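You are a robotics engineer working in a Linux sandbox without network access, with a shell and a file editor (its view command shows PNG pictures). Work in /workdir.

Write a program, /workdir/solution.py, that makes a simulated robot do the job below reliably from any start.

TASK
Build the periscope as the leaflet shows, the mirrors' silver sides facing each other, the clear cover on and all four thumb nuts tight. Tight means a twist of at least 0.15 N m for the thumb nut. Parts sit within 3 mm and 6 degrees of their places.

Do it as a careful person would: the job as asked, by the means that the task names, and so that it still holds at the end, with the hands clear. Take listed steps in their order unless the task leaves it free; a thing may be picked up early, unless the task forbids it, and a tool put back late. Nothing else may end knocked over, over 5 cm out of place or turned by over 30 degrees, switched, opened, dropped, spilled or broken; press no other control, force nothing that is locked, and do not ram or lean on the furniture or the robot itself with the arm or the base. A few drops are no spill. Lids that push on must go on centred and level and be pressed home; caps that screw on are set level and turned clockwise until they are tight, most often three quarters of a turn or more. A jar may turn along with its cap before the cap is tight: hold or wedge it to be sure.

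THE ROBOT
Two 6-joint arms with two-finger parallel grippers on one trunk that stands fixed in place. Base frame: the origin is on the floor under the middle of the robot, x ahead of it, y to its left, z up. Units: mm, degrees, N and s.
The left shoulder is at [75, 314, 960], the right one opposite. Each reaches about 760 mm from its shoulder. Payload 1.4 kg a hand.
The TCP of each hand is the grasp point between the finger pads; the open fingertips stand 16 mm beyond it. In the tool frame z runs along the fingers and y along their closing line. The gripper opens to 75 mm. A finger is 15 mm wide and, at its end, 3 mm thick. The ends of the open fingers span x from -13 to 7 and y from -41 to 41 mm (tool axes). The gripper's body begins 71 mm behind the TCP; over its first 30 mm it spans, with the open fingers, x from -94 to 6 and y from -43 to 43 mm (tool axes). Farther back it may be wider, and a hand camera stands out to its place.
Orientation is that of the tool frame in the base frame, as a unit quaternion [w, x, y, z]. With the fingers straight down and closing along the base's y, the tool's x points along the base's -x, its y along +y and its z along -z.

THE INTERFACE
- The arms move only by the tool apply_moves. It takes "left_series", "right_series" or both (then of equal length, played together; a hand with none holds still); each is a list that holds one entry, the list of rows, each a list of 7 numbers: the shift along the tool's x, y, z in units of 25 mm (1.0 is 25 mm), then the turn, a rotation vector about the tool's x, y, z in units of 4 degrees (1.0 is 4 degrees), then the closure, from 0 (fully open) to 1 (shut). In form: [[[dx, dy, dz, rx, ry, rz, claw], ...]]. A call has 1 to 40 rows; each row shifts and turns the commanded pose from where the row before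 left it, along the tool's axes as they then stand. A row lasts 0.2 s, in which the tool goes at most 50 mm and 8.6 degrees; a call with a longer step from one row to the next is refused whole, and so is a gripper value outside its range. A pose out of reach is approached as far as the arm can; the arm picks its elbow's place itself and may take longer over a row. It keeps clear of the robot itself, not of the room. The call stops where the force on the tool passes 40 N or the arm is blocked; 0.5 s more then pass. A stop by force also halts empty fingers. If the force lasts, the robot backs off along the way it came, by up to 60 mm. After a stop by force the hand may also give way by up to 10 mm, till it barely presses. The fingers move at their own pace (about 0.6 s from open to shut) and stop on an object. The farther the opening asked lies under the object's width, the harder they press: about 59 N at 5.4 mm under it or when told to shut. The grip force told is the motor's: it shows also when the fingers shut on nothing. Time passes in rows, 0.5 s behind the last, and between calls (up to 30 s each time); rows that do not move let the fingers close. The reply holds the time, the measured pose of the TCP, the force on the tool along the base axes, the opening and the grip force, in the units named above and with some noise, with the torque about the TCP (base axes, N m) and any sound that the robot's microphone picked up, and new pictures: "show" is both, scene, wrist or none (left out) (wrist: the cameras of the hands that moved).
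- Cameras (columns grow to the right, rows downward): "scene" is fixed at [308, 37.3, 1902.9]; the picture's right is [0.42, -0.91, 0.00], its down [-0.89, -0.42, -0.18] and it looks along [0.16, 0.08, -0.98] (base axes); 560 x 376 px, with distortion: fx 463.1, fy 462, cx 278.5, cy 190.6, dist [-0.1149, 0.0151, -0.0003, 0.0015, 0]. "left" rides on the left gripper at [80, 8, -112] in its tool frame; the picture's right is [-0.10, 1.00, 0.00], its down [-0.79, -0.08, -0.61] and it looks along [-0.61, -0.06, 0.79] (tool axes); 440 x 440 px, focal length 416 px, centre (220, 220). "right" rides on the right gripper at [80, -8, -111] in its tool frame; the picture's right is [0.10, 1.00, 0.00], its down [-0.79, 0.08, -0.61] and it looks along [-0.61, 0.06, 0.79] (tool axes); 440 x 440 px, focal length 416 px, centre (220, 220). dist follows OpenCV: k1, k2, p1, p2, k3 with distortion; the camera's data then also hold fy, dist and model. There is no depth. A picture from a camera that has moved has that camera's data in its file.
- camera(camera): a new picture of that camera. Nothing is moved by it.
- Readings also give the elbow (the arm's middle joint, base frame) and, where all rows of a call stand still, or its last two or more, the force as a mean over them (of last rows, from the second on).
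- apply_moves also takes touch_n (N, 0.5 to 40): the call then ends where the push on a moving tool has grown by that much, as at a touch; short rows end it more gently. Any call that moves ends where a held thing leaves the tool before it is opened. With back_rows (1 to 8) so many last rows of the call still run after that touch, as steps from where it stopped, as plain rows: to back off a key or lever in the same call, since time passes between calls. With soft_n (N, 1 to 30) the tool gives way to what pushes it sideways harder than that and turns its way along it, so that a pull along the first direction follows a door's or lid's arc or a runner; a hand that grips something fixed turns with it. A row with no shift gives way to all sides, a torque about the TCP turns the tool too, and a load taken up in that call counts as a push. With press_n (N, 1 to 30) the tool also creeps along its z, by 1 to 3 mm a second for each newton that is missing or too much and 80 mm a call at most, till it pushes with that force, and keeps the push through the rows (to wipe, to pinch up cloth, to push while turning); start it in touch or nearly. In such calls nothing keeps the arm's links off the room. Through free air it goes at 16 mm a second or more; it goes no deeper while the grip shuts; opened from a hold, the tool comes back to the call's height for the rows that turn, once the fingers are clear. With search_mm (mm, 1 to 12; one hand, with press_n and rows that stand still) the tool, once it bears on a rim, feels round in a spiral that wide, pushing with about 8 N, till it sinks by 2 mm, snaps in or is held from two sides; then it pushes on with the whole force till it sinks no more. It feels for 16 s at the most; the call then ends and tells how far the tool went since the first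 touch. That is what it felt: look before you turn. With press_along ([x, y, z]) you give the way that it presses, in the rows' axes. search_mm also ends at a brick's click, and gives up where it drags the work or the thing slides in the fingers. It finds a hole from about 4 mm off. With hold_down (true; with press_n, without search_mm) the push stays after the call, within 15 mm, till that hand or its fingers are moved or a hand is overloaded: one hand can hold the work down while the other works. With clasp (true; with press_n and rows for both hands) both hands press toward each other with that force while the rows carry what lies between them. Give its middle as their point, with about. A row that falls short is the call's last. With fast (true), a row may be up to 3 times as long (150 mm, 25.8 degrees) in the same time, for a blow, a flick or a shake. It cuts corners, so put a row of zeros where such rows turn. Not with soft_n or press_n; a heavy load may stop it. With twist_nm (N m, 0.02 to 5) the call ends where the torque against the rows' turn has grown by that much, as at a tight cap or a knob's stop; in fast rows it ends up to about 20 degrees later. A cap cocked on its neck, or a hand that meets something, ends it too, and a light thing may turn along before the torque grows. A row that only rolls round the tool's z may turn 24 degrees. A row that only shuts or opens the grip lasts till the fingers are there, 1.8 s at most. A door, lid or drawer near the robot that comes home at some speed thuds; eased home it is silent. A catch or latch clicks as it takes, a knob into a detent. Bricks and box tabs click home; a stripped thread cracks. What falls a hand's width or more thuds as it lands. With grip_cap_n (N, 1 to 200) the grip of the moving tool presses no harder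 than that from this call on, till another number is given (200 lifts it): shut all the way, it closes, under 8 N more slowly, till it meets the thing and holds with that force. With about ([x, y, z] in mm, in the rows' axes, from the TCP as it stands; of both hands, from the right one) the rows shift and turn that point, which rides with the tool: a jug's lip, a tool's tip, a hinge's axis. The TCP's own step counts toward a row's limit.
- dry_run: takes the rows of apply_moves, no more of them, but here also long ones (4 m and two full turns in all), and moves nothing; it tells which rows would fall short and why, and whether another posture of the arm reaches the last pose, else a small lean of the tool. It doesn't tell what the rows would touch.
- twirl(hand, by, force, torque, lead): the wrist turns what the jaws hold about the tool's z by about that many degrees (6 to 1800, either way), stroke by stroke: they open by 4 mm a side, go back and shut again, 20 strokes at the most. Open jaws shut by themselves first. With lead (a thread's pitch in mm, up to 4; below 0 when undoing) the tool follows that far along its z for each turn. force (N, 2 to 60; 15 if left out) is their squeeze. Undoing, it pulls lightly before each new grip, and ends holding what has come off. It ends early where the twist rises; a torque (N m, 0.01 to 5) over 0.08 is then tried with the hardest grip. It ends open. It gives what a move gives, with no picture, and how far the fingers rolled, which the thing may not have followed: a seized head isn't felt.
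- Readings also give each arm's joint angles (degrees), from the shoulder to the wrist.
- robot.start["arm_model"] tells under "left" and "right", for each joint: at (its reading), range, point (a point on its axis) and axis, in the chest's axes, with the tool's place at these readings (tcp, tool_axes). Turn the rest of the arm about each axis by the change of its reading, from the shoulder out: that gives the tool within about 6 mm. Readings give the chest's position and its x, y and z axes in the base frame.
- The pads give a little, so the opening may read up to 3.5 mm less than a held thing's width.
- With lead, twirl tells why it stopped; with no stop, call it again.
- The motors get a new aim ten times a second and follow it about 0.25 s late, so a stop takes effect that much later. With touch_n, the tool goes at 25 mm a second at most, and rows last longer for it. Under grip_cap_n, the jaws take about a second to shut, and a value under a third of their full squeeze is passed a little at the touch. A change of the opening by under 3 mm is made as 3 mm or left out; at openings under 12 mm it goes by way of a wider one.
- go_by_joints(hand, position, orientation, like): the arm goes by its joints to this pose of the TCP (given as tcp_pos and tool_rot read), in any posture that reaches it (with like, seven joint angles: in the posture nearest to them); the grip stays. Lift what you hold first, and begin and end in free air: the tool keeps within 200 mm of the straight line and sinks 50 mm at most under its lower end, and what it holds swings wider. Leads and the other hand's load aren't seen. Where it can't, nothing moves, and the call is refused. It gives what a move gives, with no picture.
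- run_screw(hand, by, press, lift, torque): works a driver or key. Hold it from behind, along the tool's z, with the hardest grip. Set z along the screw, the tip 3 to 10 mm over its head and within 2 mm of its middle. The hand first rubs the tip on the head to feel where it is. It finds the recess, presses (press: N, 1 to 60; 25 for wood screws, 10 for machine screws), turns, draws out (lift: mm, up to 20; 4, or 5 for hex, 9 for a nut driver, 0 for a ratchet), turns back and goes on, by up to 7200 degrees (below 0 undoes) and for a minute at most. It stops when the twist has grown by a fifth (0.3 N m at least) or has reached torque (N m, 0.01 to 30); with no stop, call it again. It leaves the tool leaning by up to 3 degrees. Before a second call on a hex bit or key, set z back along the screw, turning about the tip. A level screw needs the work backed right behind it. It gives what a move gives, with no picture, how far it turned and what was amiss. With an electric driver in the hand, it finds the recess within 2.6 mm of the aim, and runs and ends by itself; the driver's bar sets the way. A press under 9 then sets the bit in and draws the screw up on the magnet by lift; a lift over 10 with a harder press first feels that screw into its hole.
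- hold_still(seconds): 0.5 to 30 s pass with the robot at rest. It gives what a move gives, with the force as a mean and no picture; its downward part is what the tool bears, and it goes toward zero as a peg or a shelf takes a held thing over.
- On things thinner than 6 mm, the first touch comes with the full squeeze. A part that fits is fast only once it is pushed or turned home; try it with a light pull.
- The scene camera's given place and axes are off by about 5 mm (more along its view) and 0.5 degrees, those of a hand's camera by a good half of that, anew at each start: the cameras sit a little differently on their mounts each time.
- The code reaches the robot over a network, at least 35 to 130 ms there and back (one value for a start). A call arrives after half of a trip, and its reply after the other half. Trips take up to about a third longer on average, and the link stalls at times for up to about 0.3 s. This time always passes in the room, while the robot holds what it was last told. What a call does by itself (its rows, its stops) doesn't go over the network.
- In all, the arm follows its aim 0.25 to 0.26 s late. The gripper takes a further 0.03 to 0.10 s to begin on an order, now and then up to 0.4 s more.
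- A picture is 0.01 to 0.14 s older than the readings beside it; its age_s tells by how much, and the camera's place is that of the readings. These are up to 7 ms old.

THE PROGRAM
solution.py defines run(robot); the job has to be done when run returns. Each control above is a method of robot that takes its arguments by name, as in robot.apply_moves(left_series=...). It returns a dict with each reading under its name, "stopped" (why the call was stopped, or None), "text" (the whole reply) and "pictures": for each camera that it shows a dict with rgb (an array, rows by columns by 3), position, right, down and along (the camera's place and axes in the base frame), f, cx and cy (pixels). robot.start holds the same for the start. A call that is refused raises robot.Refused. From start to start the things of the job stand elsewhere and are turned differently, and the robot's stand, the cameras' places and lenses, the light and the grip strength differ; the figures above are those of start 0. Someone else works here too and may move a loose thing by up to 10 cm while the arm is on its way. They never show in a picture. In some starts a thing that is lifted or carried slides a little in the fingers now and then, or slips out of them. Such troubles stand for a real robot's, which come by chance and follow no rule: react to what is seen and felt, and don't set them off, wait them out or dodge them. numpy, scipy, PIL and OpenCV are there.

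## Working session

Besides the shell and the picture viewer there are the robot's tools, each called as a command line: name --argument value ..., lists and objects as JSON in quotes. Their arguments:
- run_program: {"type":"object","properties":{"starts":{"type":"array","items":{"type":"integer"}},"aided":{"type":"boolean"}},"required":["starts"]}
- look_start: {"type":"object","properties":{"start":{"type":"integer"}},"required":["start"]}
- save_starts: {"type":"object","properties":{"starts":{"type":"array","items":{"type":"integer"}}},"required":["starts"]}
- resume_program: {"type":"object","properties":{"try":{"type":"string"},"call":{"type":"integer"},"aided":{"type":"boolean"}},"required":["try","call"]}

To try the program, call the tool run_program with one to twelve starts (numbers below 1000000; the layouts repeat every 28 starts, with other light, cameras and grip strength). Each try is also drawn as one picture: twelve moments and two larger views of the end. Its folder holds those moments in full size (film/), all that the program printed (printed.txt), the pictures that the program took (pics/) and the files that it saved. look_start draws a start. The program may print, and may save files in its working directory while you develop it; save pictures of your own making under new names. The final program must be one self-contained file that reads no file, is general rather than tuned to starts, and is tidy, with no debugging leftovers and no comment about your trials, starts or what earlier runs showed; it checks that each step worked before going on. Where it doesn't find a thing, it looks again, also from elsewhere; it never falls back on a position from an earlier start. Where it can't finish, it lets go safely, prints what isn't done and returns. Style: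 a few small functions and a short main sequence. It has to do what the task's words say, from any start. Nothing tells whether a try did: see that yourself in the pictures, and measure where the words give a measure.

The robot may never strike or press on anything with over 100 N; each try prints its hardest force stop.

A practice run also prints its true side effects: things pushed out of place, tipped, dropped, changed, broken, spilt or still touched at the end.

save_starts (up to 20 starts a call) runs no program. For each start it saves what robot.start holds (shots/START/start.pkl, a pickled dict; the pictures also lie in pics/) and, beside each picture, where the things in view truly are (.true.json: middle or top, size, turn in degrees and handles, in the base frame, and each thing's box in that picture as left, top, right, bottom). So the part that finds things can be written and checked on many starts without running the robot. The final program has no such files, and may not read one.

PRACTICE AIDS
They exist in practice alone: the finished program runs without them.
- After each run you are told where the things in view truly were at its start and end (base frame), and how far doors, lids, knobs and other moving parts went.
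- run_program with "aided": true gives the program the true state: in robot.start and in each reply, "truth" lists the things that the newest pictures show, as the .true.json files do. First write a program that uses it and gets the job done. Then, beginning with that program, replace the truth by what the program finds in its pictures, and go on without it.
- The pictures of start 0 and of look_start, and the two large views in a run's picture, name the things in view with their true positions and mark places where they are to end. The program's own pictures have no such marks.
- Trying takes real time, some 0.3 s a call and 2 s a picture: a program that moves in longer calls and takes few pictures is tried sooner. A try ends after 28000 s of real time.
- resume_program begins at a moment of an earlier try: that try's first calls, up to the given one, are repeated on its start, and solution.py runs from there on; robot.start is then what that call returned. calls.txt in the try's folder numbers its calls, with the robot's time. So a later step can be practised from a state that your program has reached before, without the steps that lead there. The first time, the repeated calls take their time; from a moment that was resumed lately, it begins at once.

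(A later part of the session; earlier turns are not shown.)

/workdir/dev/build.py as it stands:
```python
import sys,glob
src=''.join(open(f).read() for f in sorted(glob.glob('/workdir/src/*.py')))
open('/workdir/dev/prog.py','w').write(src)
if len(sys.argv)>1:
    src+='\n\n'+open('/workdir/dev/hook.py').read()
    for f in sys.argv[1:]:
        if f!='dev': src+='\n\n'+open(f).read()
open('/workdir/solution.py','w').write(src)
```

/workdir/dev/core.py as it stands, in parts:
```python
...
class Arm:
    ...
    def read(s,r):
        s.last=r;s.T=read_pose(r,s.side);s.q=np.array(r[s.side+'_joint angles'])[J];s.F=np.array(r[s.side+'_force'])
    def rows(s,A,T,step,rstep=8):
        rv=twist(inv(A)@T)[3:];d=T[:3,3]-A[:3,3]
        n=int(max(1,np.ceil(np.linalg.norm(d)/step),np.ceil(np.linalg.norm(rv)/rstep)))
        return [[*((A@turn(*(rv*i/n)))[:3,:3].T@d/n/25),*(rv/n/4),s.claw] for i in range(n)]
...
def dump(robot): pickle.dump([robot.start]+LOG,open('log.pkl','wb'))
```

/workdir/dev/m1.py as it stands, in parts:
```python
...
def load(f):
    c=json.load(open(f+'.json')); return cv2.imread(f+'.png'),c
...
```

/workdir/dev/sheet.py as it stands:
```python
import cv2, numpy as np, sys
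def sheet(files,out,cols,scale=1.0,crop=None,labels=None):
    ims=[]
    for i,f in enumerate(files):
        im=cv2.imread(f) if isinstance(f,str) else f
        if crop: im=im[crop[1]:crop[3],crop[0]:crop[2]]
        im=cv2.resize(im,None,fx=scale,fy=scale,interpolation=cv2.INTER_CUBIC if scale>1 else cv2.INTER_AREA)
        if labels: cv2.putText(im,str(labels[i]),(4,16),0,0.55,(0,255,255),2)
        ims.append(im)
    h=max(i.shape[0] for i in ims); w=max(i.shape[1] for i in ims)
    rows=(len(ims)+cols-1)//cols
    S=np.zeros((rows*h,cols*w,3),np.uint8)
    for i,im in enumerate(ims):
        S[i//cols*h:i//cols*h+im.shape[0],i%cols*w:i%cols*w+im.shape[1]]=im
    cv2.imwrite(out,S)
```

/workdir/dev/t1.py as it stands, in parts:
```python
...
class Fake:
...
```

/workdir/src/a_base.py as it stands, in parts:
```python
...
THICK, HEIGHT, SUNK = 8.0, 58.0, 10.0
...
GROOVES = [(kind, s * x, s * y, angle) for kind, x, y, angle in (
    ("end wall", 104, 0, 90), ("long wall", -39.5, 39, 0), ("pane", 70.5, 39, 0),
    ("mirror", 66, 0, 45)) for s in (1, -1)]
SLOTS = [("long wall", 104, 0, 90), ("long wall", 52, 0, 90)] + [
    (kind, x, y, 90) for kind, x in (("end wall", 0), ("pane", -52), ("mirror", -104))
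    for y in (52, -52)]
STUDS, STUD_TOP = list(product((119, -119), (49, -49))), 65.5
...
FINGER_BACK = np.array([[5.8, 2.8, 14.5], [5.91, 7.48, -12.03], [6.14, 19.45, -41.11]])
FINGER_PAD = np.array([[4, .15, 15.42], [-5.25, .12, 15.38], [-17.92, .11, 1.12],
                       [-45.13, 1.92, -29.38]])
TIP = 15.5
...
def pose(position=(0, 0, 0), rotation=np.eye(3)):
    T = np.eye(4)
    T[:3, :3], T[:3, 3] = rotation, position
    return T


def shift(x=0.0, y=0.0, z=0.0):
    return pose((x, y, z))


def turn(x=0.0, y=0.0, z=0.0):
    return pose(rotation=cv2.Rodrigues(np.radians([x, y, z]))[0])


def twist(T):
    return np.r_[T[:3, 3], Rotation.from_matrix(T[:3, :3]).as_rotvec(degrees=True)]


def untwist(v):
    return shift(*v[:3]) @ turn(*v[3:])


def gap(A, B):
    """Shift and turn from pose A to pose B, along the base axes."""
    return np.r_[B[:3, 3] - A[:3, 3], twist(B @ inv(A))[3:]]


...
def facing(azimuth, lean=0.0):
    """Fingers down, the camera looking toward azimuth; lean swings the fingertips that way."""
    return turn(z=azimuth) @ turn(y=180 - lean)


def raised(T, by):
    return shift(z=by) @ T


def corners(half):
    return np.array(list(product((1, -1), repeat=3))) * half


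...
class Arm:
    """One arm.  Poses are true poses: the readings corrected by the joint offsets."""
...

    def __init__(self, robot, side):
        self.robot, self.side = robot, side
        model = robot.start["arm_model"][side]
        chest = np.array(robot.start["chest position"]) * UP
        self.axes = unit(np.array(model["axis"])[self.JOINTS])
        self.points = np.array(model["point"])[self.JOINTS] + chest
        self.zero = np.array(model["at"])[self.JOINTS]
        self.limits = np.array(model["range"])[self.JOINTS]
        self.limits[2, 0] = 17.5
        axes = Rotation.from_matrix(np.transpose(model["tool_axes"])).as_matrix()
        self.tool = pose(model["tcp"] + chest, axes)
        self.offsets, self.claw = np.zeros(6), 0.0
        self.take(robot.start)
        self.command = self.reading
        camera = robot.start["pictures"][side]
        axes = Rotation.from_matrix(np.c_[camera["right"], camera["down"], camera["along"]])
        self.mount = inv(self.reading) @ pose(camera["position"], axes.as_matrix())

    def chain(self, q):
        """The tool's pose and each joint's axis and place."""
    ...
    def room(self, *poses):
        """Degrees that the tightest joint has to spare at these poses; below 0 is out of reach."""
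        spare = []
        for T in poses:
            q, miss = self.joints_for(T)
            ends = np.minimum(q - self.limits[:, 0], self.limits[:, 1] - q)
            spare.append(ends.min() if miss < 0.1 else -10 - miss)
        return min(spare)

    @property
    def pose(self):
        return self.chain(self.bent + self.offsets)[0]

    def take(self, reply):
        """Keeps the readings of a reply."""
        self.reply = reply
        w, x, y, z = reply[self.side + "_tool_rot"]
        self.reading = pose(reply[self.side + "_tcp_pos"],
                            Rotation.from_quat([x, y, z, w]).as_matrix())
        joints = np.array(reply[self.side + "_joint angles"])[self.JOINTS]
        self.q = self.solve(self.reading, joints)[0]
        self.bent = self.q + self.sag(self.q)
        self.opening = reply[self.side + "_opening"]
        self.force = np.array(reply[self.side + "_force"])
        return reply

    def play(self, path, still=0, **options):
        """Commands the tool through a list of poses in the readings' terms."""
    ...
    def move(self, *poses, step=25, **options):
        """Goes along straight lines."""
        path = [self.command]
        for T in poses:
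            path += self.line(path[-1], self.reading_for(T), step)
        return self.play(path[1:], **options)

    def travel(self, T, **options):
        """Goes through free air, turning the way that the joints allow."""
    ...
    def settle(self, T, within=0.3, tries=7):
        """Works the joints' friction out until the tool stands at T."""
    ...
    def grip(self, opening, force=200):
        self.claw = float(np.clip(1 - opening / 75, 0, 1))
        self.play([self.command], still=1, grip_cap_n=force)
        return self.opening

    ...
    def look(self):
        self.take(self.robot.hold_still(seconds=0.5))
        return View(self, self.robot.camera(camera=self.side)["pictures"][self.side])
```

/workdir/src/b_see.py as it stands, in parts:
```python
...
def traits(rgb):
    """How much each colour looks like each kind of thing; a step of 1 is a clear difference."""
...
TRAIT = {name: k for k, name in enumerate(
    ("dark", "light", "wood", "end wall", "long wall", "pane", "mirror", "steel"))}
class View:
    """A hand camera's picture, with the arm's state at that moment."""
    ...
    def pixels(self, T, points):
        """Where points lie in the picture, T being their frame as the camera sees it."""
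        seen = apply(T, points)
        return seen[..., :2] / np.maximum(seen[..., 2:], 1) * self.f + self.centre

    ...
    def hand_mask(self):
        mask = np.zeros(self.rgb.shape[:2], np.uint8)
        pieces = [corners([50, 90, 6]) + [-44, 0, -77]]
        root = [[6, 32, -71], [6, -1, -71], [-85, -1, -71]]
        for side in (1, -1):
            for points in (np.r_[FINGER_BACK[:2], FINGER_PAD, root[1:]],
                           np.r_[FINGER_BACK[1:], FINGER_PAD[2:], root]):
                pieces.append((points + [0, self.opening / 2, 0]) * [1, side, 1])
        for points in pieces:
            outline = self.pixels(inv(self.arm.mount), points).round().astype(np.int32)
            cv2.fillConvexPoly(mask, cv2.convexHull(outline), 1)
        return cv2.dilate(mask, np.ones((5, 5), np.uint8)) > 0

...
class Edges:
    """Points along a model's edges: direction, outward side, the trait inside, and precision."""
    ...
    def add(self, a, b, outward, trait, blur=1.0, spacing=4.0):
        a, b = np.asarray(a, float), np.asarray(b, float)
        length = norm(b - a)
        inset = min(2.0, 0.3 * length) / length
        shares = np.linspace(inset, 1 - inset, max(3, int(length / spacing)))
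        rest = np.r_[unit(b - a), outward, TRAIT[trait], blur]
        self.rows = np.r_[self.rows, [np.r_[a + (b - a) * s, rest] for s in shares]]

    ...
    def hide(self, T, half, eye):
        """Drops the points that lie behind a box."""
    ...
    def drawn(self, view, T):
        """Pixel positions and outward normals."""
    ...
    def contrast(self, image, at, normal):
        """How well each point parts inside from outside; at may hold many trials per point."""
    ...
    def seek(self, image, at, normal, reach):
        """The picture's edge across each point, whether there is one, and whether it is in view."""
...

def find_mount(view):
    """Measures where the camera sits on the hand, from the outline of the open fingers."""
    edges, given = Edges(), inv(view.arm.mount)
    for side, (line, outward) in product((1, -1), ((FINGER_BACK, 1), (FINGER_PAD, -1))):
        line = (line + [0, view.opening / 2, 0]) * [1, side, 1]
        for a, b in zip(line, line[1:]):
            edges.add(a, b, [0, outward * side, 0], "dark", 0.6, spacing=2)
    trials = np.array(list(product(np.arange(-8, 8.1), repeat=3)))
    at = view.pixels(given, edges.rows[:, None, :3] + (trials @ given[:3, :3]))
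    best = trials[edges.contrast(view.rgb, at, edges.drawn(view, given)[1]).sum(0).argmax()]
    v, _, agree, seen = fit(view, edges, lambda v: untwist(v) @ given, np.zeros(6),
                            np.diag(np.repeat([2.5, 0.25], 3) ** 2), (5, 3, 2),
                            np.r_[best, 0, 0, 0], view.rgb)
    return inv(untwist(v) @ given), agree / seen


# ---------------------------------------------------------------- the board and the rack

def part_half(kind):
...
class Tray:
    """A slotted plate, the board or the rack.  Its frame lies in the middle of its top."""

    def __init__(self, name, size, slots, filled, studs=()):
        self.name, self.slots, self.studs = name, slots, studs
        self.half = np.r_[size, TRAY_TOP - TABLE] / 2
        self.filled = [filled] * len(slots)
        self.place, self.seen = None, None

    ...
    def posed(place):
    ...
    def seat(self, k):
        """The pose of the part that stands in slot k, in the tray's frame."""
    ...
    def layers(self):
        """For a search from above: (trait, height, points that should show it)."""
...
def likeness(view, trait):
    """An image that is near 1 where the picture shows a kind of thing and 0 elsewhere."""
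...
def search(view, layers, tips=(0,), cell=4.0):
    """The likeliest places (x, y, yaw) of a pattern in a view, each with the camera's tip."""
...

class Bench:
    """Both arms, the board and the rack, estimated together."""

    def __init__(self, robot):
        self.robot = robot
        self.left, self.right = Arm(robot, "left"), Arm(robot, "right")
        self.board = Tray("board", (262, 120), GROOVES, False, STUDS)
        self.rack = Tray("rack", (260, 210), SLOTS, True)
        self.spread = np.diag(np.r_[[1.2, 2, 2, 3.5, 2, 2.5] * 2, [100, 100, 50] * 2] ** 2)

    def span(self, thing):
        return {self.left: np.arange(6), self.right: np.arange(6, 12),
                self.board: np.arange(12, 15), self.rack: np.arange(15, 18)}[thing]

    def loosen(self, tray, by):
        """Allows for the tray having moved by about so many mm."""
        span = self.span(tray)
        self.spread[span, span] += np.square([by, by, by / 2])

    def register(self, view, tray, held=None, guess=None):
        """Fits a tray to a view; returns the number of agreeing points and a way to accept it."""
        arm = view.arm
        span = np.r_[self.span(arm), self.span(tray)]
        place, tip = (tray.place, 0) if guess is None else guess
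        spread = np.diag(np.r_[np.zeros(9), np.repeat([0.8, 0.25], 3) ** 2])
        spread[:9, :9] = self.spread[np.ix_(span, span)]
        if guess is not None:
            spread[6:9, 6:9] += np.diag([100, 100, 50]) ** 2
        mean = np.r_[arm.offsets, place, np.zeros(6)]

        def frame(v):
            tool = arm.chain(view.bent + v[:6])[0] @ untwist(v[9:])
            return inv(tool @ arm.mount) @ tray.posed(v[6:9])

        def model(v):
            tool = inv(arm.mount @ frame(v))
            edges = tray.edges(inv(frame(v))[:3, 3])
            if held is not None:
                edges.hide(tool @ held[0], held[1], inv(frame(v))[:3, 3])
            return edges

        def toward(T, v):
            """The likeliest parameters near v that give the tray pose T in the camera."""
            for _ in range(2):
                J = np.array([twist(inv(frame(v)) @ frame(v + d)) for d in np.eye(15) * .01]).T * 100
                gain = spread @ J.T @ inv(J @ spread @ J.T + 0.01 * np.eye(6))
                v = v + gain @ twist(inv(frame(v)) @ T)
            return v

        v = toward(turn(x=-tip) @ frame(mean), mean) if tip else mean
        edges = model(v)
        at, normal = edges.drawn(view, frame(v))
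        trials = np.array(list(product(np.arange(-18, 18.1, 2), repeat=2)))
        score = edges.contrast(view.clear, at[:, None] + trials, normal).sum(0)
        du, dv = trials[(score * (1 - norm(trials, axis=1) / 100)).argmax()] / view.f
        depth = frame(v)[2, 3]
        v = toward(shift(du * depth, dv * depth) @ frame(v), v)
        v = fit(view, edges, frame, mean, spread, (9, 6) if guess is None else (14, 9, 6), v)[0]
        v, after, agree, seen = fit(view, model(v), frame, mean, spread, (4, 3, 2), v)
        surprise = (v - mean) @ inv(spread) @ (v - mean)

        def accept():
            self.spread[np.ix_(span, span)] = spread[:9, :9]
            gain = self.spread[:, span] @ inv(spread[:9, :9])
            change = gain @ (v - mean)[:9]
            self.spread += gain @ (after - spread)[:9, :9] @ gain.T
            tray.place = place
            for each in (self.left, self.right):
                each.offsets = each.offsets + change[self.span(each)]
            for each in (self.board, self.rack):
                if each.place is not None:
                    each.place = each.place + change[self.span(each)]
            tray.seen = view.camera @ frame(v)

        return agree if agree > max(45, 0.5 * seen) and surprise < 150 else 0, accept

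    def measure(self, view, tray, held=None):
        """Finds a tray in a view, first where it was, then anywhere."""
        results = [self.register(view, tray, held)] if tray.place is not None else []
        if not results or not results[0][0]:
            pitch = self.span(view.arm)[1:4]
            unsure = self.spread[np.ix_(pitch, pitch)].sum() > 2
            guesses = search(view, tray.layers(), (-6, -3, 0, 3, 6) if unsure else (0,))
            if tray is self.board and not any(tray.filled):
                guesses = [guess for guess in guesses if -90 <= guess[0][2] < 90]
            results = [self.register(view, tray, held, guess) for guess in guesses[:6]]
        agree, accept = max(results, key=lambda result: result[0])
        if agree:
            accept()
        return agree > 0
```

View /workdir/v/a.png

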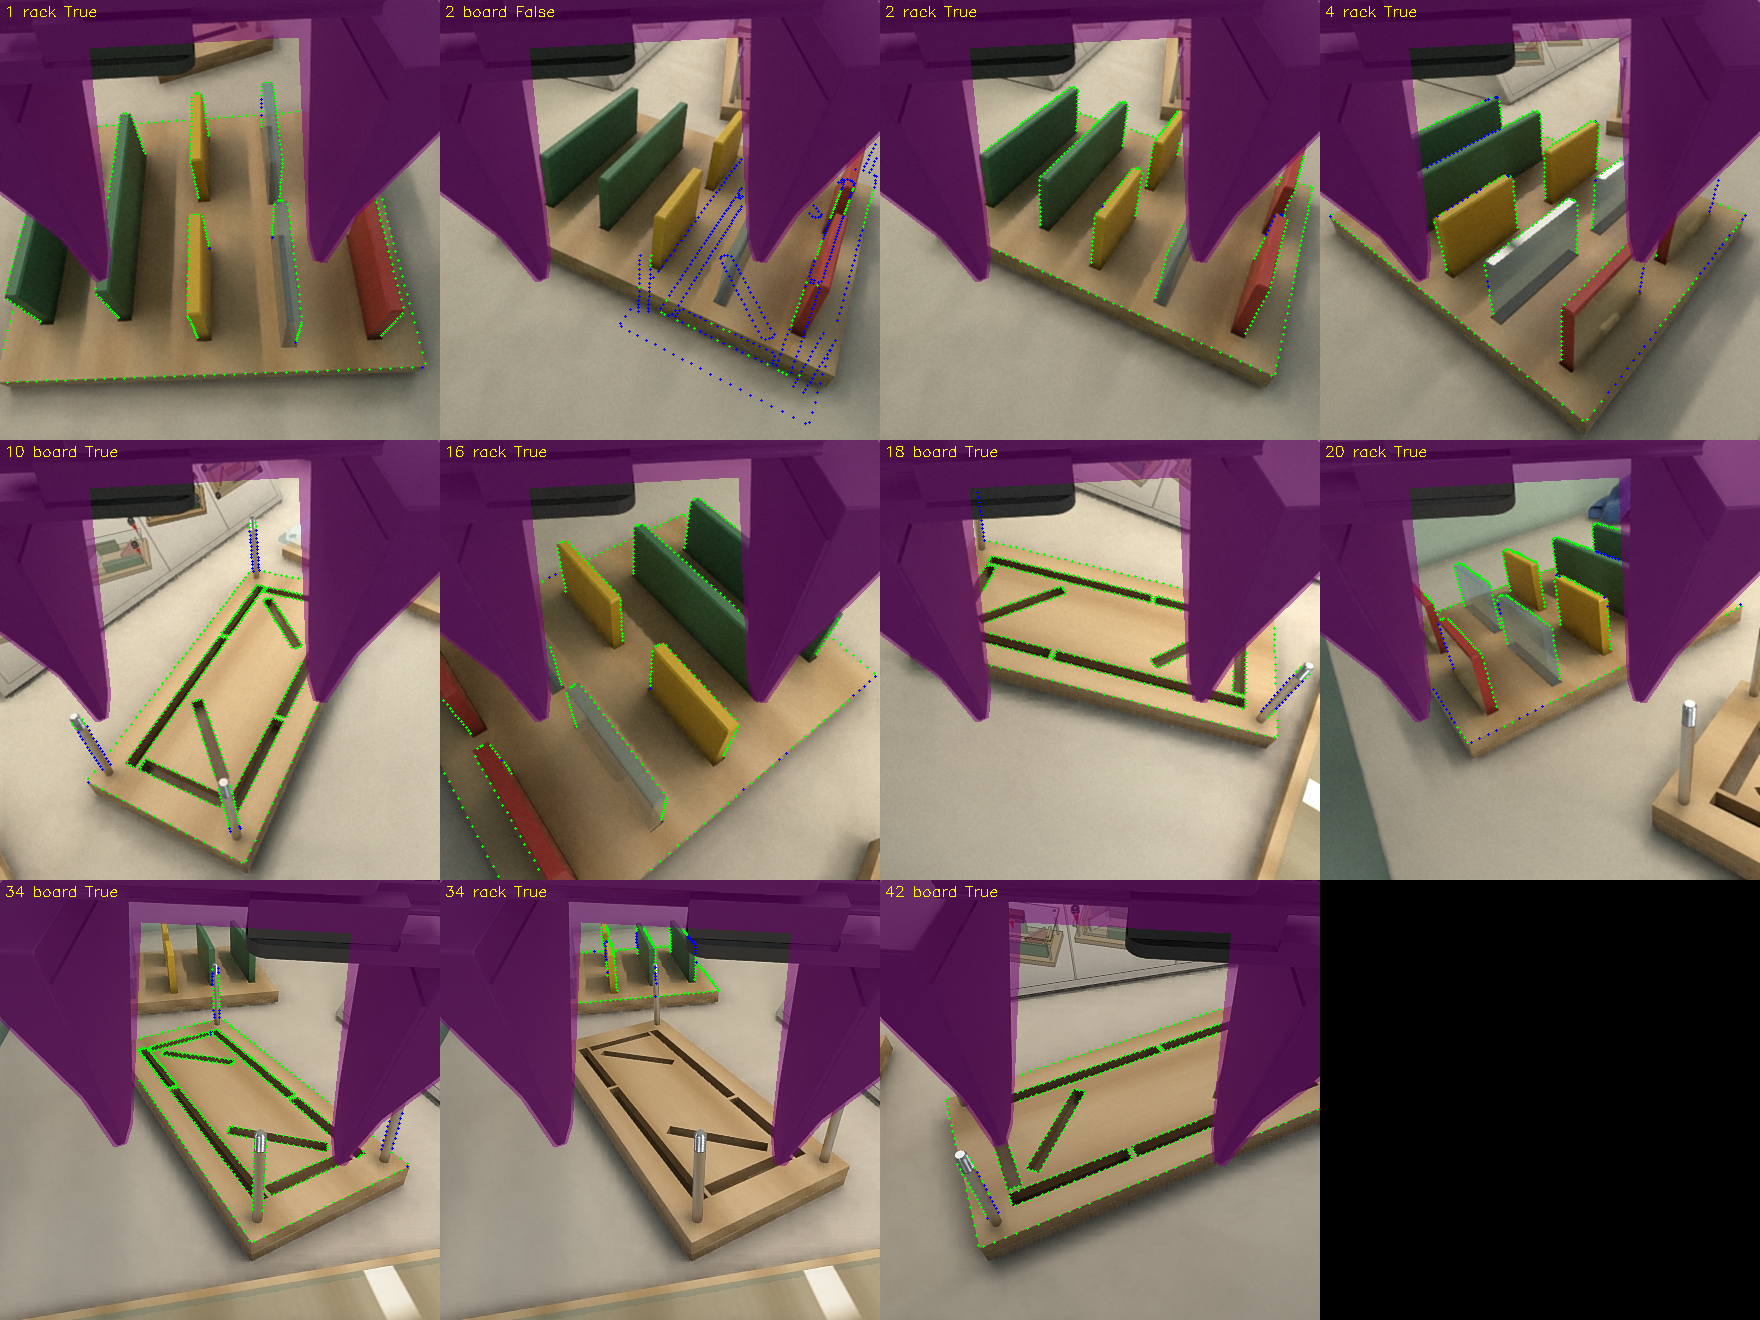

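```bash
cd /workdir; cat > dev/t2.py <<'E'
from t1 import *
ims=[]
for n in range(28):
    S=pickle.load(open(f'shots/{n}/start.pkl','rb'));B=Bench(Fake(S));a=B.left
    v=View(a,S['pictures']['left']);a.mount,k=find_mount(v);v=View(a,S['pictures']['left'])
    rgb=cv2.GaussianBlur(v.rgb,(0,0),1)[~np.isnan(v.clear[...,0])]
    s=(rgb.max(1)-rgb.min(1))/rgb.max(1);br=rgb.sum(1)
    m=(s<.3)&(br>np.percentile(br[s<.3],60));tab=np.median(rgb[m],0)
    c=rgb/tab*tab.mean();T=traits(c)
    top=lambda k,n=600:np.median(c[np.argsort(-T[:,TRAIT[k]])[:n]],0)
    print(n,round(k,2),tab.astype(int),*[(k[:3],top(k).astype(int).tolist(),round(float(traits(top(k))[TRAIT[k]]),1)) for k in('end wall','long wall','mirror')])
L=pickle.load(open('runs/005_start7/log.pkl','rb'));B=Bench(Fake(L[0]))
for r in L[2:4]:
    B.left.take(r);v=View(B.left,r['pictures']['left'])
    ims+=[np.uint8(v.rgb[::-1,::-1,::-1]),np.uint8(255*np.dstack([likeness(v,k) for k in('end wall','long wall','mirror')]))[::-1,::-1]]
sheet(ims,'v/a.png',4)
E
python3 dev/t2.py
```

```text
0 0.97 [170 164 142] ('end', [118, 91, 25], 4.0) ('lon', [31, 58, 41], 2.1) ('mir', [127, 84, 72], 1.4)
1 0.97 [217 205 178] ('end', [140, 109, 29], 4.1) ('lon', [41, 73, 51], 2.0) ('mir', [182, 103, 104], 1.9)
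2 0.91 [189 181 157] ('end', [124, 95, 24], 4.1) ('lon', [32, 58, 40], 2.0) ('mir', [156, 87, 90], 1.9)
3 0.71 [173 163 144] ('end', [100, 77, 18], 4.2) ('lon', [28, 48, 30], 1.9) ('mir', [129, 54, 52], 2.8)
4 0.74 [207 194 173] ('end', [107, 81, 18], 4.3) ('lon', [31, 54, 35], 1.9) ('mir', [123, 54, 52], 2.7)
5 0.96 [173 169 150] ('end', [117, 90, 25], 4.0) ('lon', [32, 58, 40], 2.0) ('mir', [114, 84, 55], 1.0)
6 0.91 [199 185 160] ('end', [100, 73, 26], 3.5) ('lon', [47, 69, 76], 1.2) ('mir', [118, 72, 65], 1.6)
7 0.69 [182 169 147] ('end', [91, 68, 14], 4.3) ('lon', [29, 45, 24], 1.6) ('mir', [130, 55, 52], 2.8)
8 0.95 [162 152 130] ('end', [99, 75, 19], 4.0) ('lon', [27, 49, 32], 1.9) ('mir', [93, 63, 46], 1.3)
9 0.98 [170 166 147] ('end', [114, 88, 24], 4.0) ('lon', [33, 59, 41], 1.9) ('mir', [113, 85, 24], 1.1)
10 0.91 [169 160 136] ('end', [107, 81, 20], 4.2) ('lon', [29, 51, 34], 1.9) ('mir', [109, 74, 66], 1.2)
11 0.97 [197 191 169] ('end', [139, 107, 30], 4.1) ('lon', [39, 70, 49], 2.0) ('mir', [153, 100, 91], 1.4)
12 0.74 [195 184 161] ('end', [92, 69, 14], 4.3) ('lon', [26, 47, 30], 2.0) ('mir', [130, 55, 52], 2.8)
13 0.9 [179 195 183] ('end', [132, 101, 29], 4.0) ('lon', [35, 64, 46], 2.0) ('mir', [176, 94, 96], 2.0)
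14 0.93 [198 187 167] ('end', [130, 97, 26], 4.1) ('lon', [36, 61, 42], 1.9) ('mir', [153, 89, 92], 1.7)
15 0.92 [177 165 140] ('end', [122, 92, 24], 4.1) ('lon', [34, 60, 41], 1.9) ('mir', [156, 84, 86], 2.0)
16 0.95 [173 168 152] ('end', [122, 92, 25], 4.0) ('lon', [32, 56, 40], 1.9) ('mir', [149, 91, 92], 1.6)
17 0.93 [161 153 135] ('end', [109, 82, 20], 4.1) ('lon', [29, 52, 36], 2.0) ('mir', [139, 74, 76], 2.0)
18 0.92 [163 150 130] ('end', [107, 80, 19], 4.2) ('lon', [29, 51, 35], 1.9) ('mir', [136, 71, 73], 2.1)
19 0.92 [174 170 152] ('end', [119, 90, 24], 4.1) ('lon', [31, 56, 39], 2.0) ('mir', [146, 85, 86], 1.8)
20 0.94 [185 172 145] ('end', [118, 89, 23], 4.1) ('lon', [32, 55, 38], 1.9) ('mir', [149, 80, 83], 2.0)
21 0.91 [173 161 136] ('end', [95, 69, 14], 4.3) ('lon', [33, 49, 31], 1.4) ('mir', [131, 66, 67], 2.2)
22 0.95 [173 165 143] ('end', [110, 85, 23], 4.0) ('lon', [36, 62, 44], 1.9) ('mir', [105, 77, 36], 1.1)
23 0.93 [179 169 145] ('end', [108, 81, 21], 4.1) ('lon', [29, 51, 35], 1.8) ('mir', [136, 75, 77], 1.9)
24 0.89 [211 198 170] ('end', [137, 105, 29], 4.0) ('lon', [38, 68, 48], 2.0) ('mir', [177, 97, 99], 2.0)
25 0.94 [179 170 151] ('end', [120, 92, 25], 4.0) ('lon', [33, 57, 40], 1.9) ('mir', [151, 82, 84], 2.0)
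26 0.94 [172 164 145] ('end', [109, 85, 22], 4.0) ('lon', [33, 58, 39], 1.9) ('mir', [102, 79, 22], 1.0)
27 0.96 [187 187 168] ('end', [122, 92, 25], 4.1) ('lon', [35, 59, 41], 1.8) ('mir', [119, 86, 26], 1.2)
```

View /workdir/v/a.png

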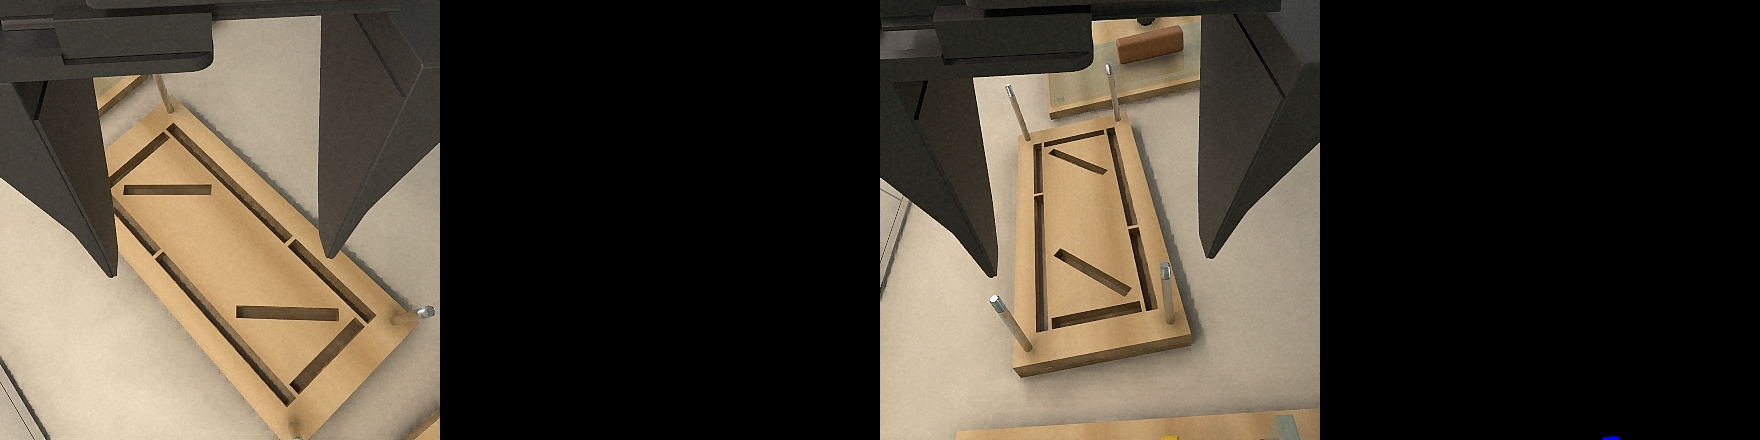

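```bash
cd /workdir; python3 - <<'E'
import re
a=open('src/a_base.py').read()
a=a.replace('''    def __init__(self, robot, side):
        self.robot, self.side = robot, side
''','''    def __init__(self, robot, side, errors):
        self.robot, self.side, self.offsets, self.mount_error = robot, side, errors[:6], errors[6:]
''').replace("self.offsets, self.claw = np.zeros(6), 0.0","self.claw = 0.0").replace("        self.mount = inv(self.reading)","        self.given_mount = inv(self.reading)")
a=a.replace('''    def take(self, reply):''','''    @property
    def mount(self):
        return self.given_mount @ untwist(self.mount_error)

    def take(self, reply):''')
open('src/a_base.py','w').write(a)
b=open('src/b_see.py').read()
i=b.index('def find_mount');j=b.index('# ---------------------------------------------------------------- the board and')
b=b[:i]+b[j:]
b=b.replace("pieces = [corners([50, 90, 6]) + [-44, 0, -77]]","pieces = [corners([50, 90, 6]) + [-40, 0, -64]]")
b=b.replace('''    def __init__(self, name, size, slots, filled, studs=()):
        self.name, self.slots, self.studs = name, slots, studs''','''    def __init__(self, name, place, size, slots, filled, studs=()):
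        self.name, self.place, self.slots, self.studs = name, place, slots, studs''').replace("self.place, self.seen = None, None","self.seen = None")
b=b[:b.index('class Bench')]+'''class Bench:
    """Both arms' errors and the places of the board and the rack, estimated together."""

    def __init__(self, robot):
        self.robot, self.state = robot, np.zeros(30)
        arm_spread = [1.2, 2, 2, 3.5, 2, 2.5, 2.5, 2.5, 2.5, 0.2, 0.2, 0.2]
        self.spread = np.diag(np.r_[arm_spread * 2, [100, 100, 50] * 2] ** 2)
        self.left = Arm(robot, "left", self.state[:12])
        self.right = Arm(robot, "right", self.state[12:24])
        self.board = Tray("board", self.state[24:27], (262, 120), GROOVES, False, STUDS)
        self.rack = Tray("rack", self.state[27:], (260, 210), SLOTS, True)
        self.span = {self.left: np.arange(12), self.right: np.arange(12, 24),
                     self.board: np.arange(24, 27), self.rack: np.arange(27, 30)}

    def loosen(self, tray, by):
        """Allows for the tray having moved by about so many mm."""
        span = self.span[tray]
        self.spread[span, span] += np.square([by, by, by / 2])

    def absorb(self, span, values, spread):
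        """Takes over a new estimate of a part of the state."""
        before = self.spread[np.ix_(span, span)]
        gain = self.spread[:, span] @ inv(before)
        self.state += gain @ (values - self.state[span])
        self.spread += gain @ (spread - before) @ gain.T

    def find_mount(self, view):
        """Measures where the camera sits on the hand, from the outline of the open fingers."""
        arm, edges = view.arm, Edges()
        for side, (line, outward) in product((1, -1), ((FINGER_BACK, 1), (FINGER_PAD, -1))):
            line = (line + [0, view.opening / 2, 0]) * [1, side, 1]
            for a, b in zip(line, line[1:]):
                edges.add(a, b, [0, outward * side, 0], "dark", 0.8, spacing=2)
        given, span = inv(arm.given_mount), self.span[arm][6:]
        trials = np.array(list(product(np.arange(-8, 8.1), repeat=3)))
        at = view.pixels(given, edges.rows[:, None, :3] - trials @ given[:3, :3])
        best = trials[edges.contrast(view.rgb, at, edges.drawn(view, given)[1]).sum(0).argmax()]
        v, spread, agree, seen = fit(
            view, edges, lambda v: inv(arm.given_mount @ untwist(v)), self.state[span],
            self.spread[np.ix_(span, span)], (5, 3, 2), np.r_[best, 0, 0, 0], view.rgb)
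        if agree > 0.8 * seen:
            self.absorb(span, v, spread)
        return agree > 0.8 * seen

    def register(self, view, tray, held=None, guess=None):
        """Fits a tray to a view; returns the number of agreeing points and a way to accept it."""
        arm = view.arm
        span = np.r_[self.span[arm], self.span[tray]]
        place, tip = (tray.place.copy(), 0) if guess is None else guess
        mean = np.r_[self.state[span[:12]], place, np.zeros(6)]
        spread = np.diag(np.r_[np.zeros(15), np.repeat([0.8, 0.25], 3) ** 2])
        spread[:15, :15] = self.spread[np.ix_(span, span)]
        if guess is not None:
            spread[12:15, 12:15] += np.diag([100, 100, 50]) ** 2

        def frame(v):
            tool = arm.chain(view.bent + v[:6])[0] @ untwist(v[15:])
            return inv(tool @ arm.given_mount @ untwist(v[6:12])) @ tray.posed(v[12:15])

        def model(v):
            camera = inv(frame(v))
            edges = tray.edges(camera[:3, 3])
            if held is not None:
                edges.hide(camera @ inv(arm.mount) @ held[0], held[1], camera[:3, 3])
            return edges

        def toward(T, v):
            """The likeliest parameters near v that give the tray pose T in the camera."""
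            for _ in range(2):
                back = inv(frame(v))
                J = np.array([twist(back @ frame(v + d)) for d in np.eye(21) * 0.01]).T * 100
                v = v + spread @ J.T @ inv(J @ spread @ J.T + 0.01 * np.eye(6)) @ twist(back @ T)
            return v

        v = toward(turn(x=-tip) @ frame(mean), mean) if tip else mean
        edges = model(v)
        at, normal = edges.drawn(view, frame(v))
        trials = np.array(list(product(np.arange(-18, 18.1, 2), repeat=2)))
        score = edges.contrast(view.clear, at[:, None] + trials, normal).sum(0)
        aside = trials[(score * (1 - norm(trials, axis=1) / 100)).argmax()] / view.f
        v = toward(shift(*aside * frame(v)[2, 3]) @ frame(v), v)
        v = fit(view, edges, frame, mean, spread, (9, 6) if guess is None else (14, 9, 6), v)[0]
        v, after, agree, seen = fit(view, model(v), frame, mean, spread, (4, 3, 2), v)
        surprise = (v - mean) @ inv(spread) @ (v - mean)

        def accept():
            tray.place[:] = place
            self.spread[np.ix_(span, span)] = spread[:15, :15]
            self.absorb(span, v[:15], after[:15, :15])
            tray.seen = view.camera @ frame(v)

        return agree if agree > max(60, 0.55 * seen) and surprise < 150 else 0, accept

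    def measure(self, view, tray, held=None):
        """Finds a tray in a view, first where it was, then anywhere."""
        results = [self.register(view, tray, held)] if tray.seen is not None else []
        if not results or not results[0][0]:
            pitch = self.span[view.arm][1:4]
            unsure = self.spread[np.ix_(pitch, pitch)].sum() > 2
            guesses = search(view, tray.layers(), (-6, -3, 0, 3, 6) if unsure else (0,))
            if tray is self.board and not any(tray.filled):
                guesses = [guess for guess in guesses if -90 <= guess[0][2] < 90]
            results = [self.register(view, tray, held, guess) for guess in guesses[:6]]
        agree, accept = max(results, key=lambda result: result[0])
        if agree:
            accept()
        return agree > 0
'''
open('src/b_see.py','w').write(b)
E
cat > dev/hook.py <<'E'
# ---- development hooks
import pickle as _pk, time as _time, traceback as _tb
np.set_printoptions(precision=2,suppress=True,linewidth=220)
_LOG=[];_OUT=[];_LAST=[];_N=[0]
def say(*a):
    with open('dbg.txt','a') as f: print(f'[{_N[0]}]',*a,file=f)
class _Rob:
    def __init__(s,r): s._r=r;s.start=r.start;s.Refused=r.Refused;_LOG.append(('start',{},r.start))
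    def __getattr__(s,n):
        def f(**k):
            r=getattr(s._r,n)(**k);_LOG.append((n,k,r));_N[0]+=1
            ex=[l for l in r['text'].split('\n') if not l.startswith(('left_','right_','time_s','chest','left joints allow','right joints allow','taken'))]
            sd=k.get('hand') or ('left' if 'left_series' in k else 'right' if 'right_series' in k else None)
            o={a:b for a,b in k.items() if 'series' not in a}
            if sd: 
                with open('calls2.txt','a') as g: print(_N[0],r.get('time_s'),n,sd[0],o,r[sd+'_tcp_pos'],'F',r[sd+'_force'],'M',r[sd+'_wrist_torque'],'op',r[sd+'_opening'],r[sd+'_grasp_force'],r['stopped'] or '',ex or '',file=g)
            if ex or r['stopped']: say('  !',n,o,r['stopped'],ex)
            return r
        return f
def overlay(view,edges,T,txt='',s=1):
    im=np.uint8(np.where(np.isnan(view.clear),view.rgb*.8+[25,0,25],view.rgb))[:,:,::-1]
    im=cv2.resize(im,None,fx=s,fy=s,interpolation=cv2.INTER_CUBIC)
    if edges is not None and len(edges.rows):
        at,n=edges.drawn(view,T);f,g,iv=edges.seek(view.clear,at,n,2)
        for p,q,ok,i in zip(at,f,g,iv):
            if i: cv2.circle(im,tuple(np.round((p+.5)*s-.5).astype(int)),1 if s>1 else 0,(0,255,0) if ok and norm(p-q)<1.3 else (255,0,0),-1)
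    im=im[::-1,::-1].copy();cv2.putText(im,txt,(4,16),0,.5,(0,255,255),1);return im
_fit=fit
def fit(view,edges,frame,*a,**k):
    o=_fit(view,edges,frame,*a,**k);_LAST[:]=[view,edges,frame(o[0]),o[2],o[3]];return o
_measure=Bench.measure
def _m(self,view,tray,*a,**k):
    old=tray.place.copy();ok=_measure(self,view,tray,*a,**k)
    say('measure',view.arm.side[0],tray.name,ok,_LAST[3:],tray.place,'d',tray.place-old,'local',gap(tray.pose,tray.seen) if ok else '')
    cv2.imwrite(f'o{_N[0]:04d}_{tray.name}.jpg',overlay(*_LAST[:3],f'{_N[0]} {tray.name} {ok}'));return ok
Bench.measure=_m
def truth(r,name): return [t for t in r.get('truth',[]) if name in t['name']]
def guarded(main):
    def run(robot):
        try: main(_Rob(robot))
        except Exception:
            say(_tb.format_exc());print(_tb.format_exc()[-700:])
        _pk.dump(_LOG,open('log.pkl','wb'))
    return run
if 'run' in globals(): run=guarded(run)
E
cat > dev/e1.py <<'E'
def survey(b):
    for arm,views in((b.left,[(300,300,0),(330,130,-20),(330,260,-55),(370,-20,15)]),):
        ok=False
        for x,y,az in views:
            arm.travel(shift(x,y,990)@facing(az));v=arm.look()
            if not ok: ok=b.find_mount(v);say('mount',ok,_LAST[3:],arm.mount_error)
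            for t in(b.board,b.rack): b.measure(v,t)
    say('offsets',b.left.offsets)
def hold(flip,lean,along=0): return turn(z=flip)@shift(along-4,0,HEIGHT/2-20+TIP)@facing(0,lean)
def main(robot):
    b=Bench(robot);L=b.left
    b.right.travel(shift(280,-380,980)@facing(0))
    survey(b)
    for g,(kind,*_) in enumerate(GROOVES):
        opts=[]
        for s,f1,f2,lean in product([s for s in range(8) if b.rack.filled[s] and SLOTS[s][0]==kind],(0,180),(0,180),(0,10,-10,20,-20,30)):
            A=b.rack.pose@b.rack.seat(s)@hold(f1,lean);B=b.board.pose@b.board.seat(g)@hold(f2,lean)
            opts.append((min(L.room(A,B,raised(A,75),raised(B,75)),8)-abs(lean)/10,s,f1,f2,lean))
        sc,s,f1,f2,lean=max(opts);say('==',kind,g,sc,s,f1,f2,lean)
        if sc<0: continue
        L.claw=1-34/75
        L.travel(raised(b.rack.pose@b.rack.seat(s)@hold(f1,lean),85));b.measure(L.look(),b.rack)
        A=b.rack.seen@b.rack.seat(s)@hold(f1,lean)
        L.move(raised(A,10),A,step=15);L.settle(A,.6,3);say('pick err',gap(A,L.pose))
        H=inv(L.pose)@b.rack.seen@b.rack.seat(s)@turn(z=f1)
        v=twist(inv(inv(hold(0,lean)))@H);H=inv(hold(0,lean))@shift(v[0],0,v[2])@turn(y=v[4])
        L.grip(0);say('grip',L.opening,gap(A,L.pose),v)
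        L.move(raised(A,15),raised(A,85),step=15);b.rack.filled[s]=False;b.loosen(b.rack,1)
        held=(H,part_half(kind)+1.5)
        goal=lambda T:T@b.board.seat(g)@turn(z=f2)@inv(H)
        L.travel(raised(goal(b.board.pose),85));L.move(raised(goal(b.board.pose),65))
        b.measure(L.look(),b.board,held)
        G=raised(goal(b.board.seen),14);L.move(G,step=15);n=_N[0];L.settle(G);say('settled',_N[0]-n,twist(inv(G)@L.pose))
        b.measure(L.look(),b.board,held);G=goal(b.board.seen);say('seen err',twist(inv(G)@L.pose))
        n=_N[0];L.settle(raised(G,12));say('settled',_N[0]-n,twist(inv(G)@L.pose))
        down=lambda d,**k:L.play(L.line(L.command,raised(L.command,-d),3),**k)
        down(7);say('down',gap(G,L.pose),L.force)
        if gap(G,L.pose)[2]>8:
            L.play([L.command]*5,press_n=8,search_mm=4,press_along=[float(x) for x in -L.pose[2,:3]]);say('search',gap(G,L.pose),L.force);L.command=L.reading
            down(3)
        else: down(8)
        say('end',gap(G,L.pose),L.force)
        L.command=L.reading if False else L.command
        L.grip(15);b.board.filled[g]=True;b.loosen(b.board,2)
        L.move(raised(G,40),raised(G,85),step=15);b.measure(L.look(),b.board)
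    L.travel(shift(330,130,990)@facing(-20));L.grip(75);L.look()
run=guarded(main)
E
python3 dev/build.py dev/e1.py
```

```text
(no output)
```

run_program --starts '[12]'

```text
start 12: the program ran to its end; ended at 270 s after 206 calls; force stops 0; side effects: none; picture: runs/006_start12/film.png
truly, at the start (base frame, mm): grooved periscope board middle [479.0, 23.0, 782.0], turned -72.0 degrees; long wall middle [553.0, 338.0, 776.0], turned -90.0 degrees; long wall middle [501.0, 338.0, 776.0], turned -90.0 degrees; end wall middle [449.0, 390.0, 776.0], turned -90.0 degrees; end wall middle [449.0, 286.0, 776.0], turned -90.0 degrees; window pane middle [397.0, 390.0, 776.0], turned -90.0 degrees; window pane middle [397.0, 286.0, 776.0], turned -90.0 degrees; red-backed mirror middle [345.0, 390.0, 776.0], turned -90.0 degrees; red-backed mirror middle [345.0, 286.0, 776.0], turned -90.0 degrees; periscope cover middle [466.0, -205.0, 768.0], turned 0.0 degrees; thumb nut middle [354.0, -312.0, 761.0], turned -90.0 degrees; thumb nut middle [418.0, -312.0, 761.0], turned -90.0 degrees; thumb nut middle [565.0, -364.0, 753.0], turned -6.0 degrees; thumb nut middle [365.0, -413.0, 749.0], turned -77.0 degrees; wall rack middle [449.0, 338.0, 748.0], turned -90.0 degrees; cover board middle [450.0, -242.0, 746.0], turned -90.0 degrees
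truly, at the end (base frame, mm): grooved periscope board middle [479.0, 23.0, 782.0], turned -71.0 degrees; long wall middle [455.0, -26.0, 782.0], turned 109.0 degrees; long wall middle [504.0, 73.0, 777.0], turned -71.0 degrees; end wall middle [449.0, 390.0, 776.0], turned -90.0 degrees; end wall middle [446.0, 122.0, 777.0], turned 19.0 degrees; window pane middle [397.0, 390.0, 776.0], turned -90.0 degrees; window pane middle [420.0, 77.0, 777.0], turned -71.0 degrees; red-backed mirror middle [458.0, 86.0, 777.0], turned -26.0 degrees; red-backed mirror middle [500.0, -40.0, 782.0], turned -26.0 degrees; periscope cover middle [466.0, -205.0, 768.0], turned 0.0 degrees; thumb nut middle [354.0, -312.0, 761.0], turned -90.0 degrees; thumb nut middle [418.0, -312.0, 761.0], turned -90.0 degrees; thumb nut middle [565.0, -364.0, 753.0], turned -6.0 degrees; thumb nut middle [365.0, -413.0, 749.0], turned -77.0 degrees; cover board middle [450.0, -242.0, 746.0], turned -90.0 degrees; wall rack middle [449.0, 338.0, 748.0], turned -90.0 degrees
```

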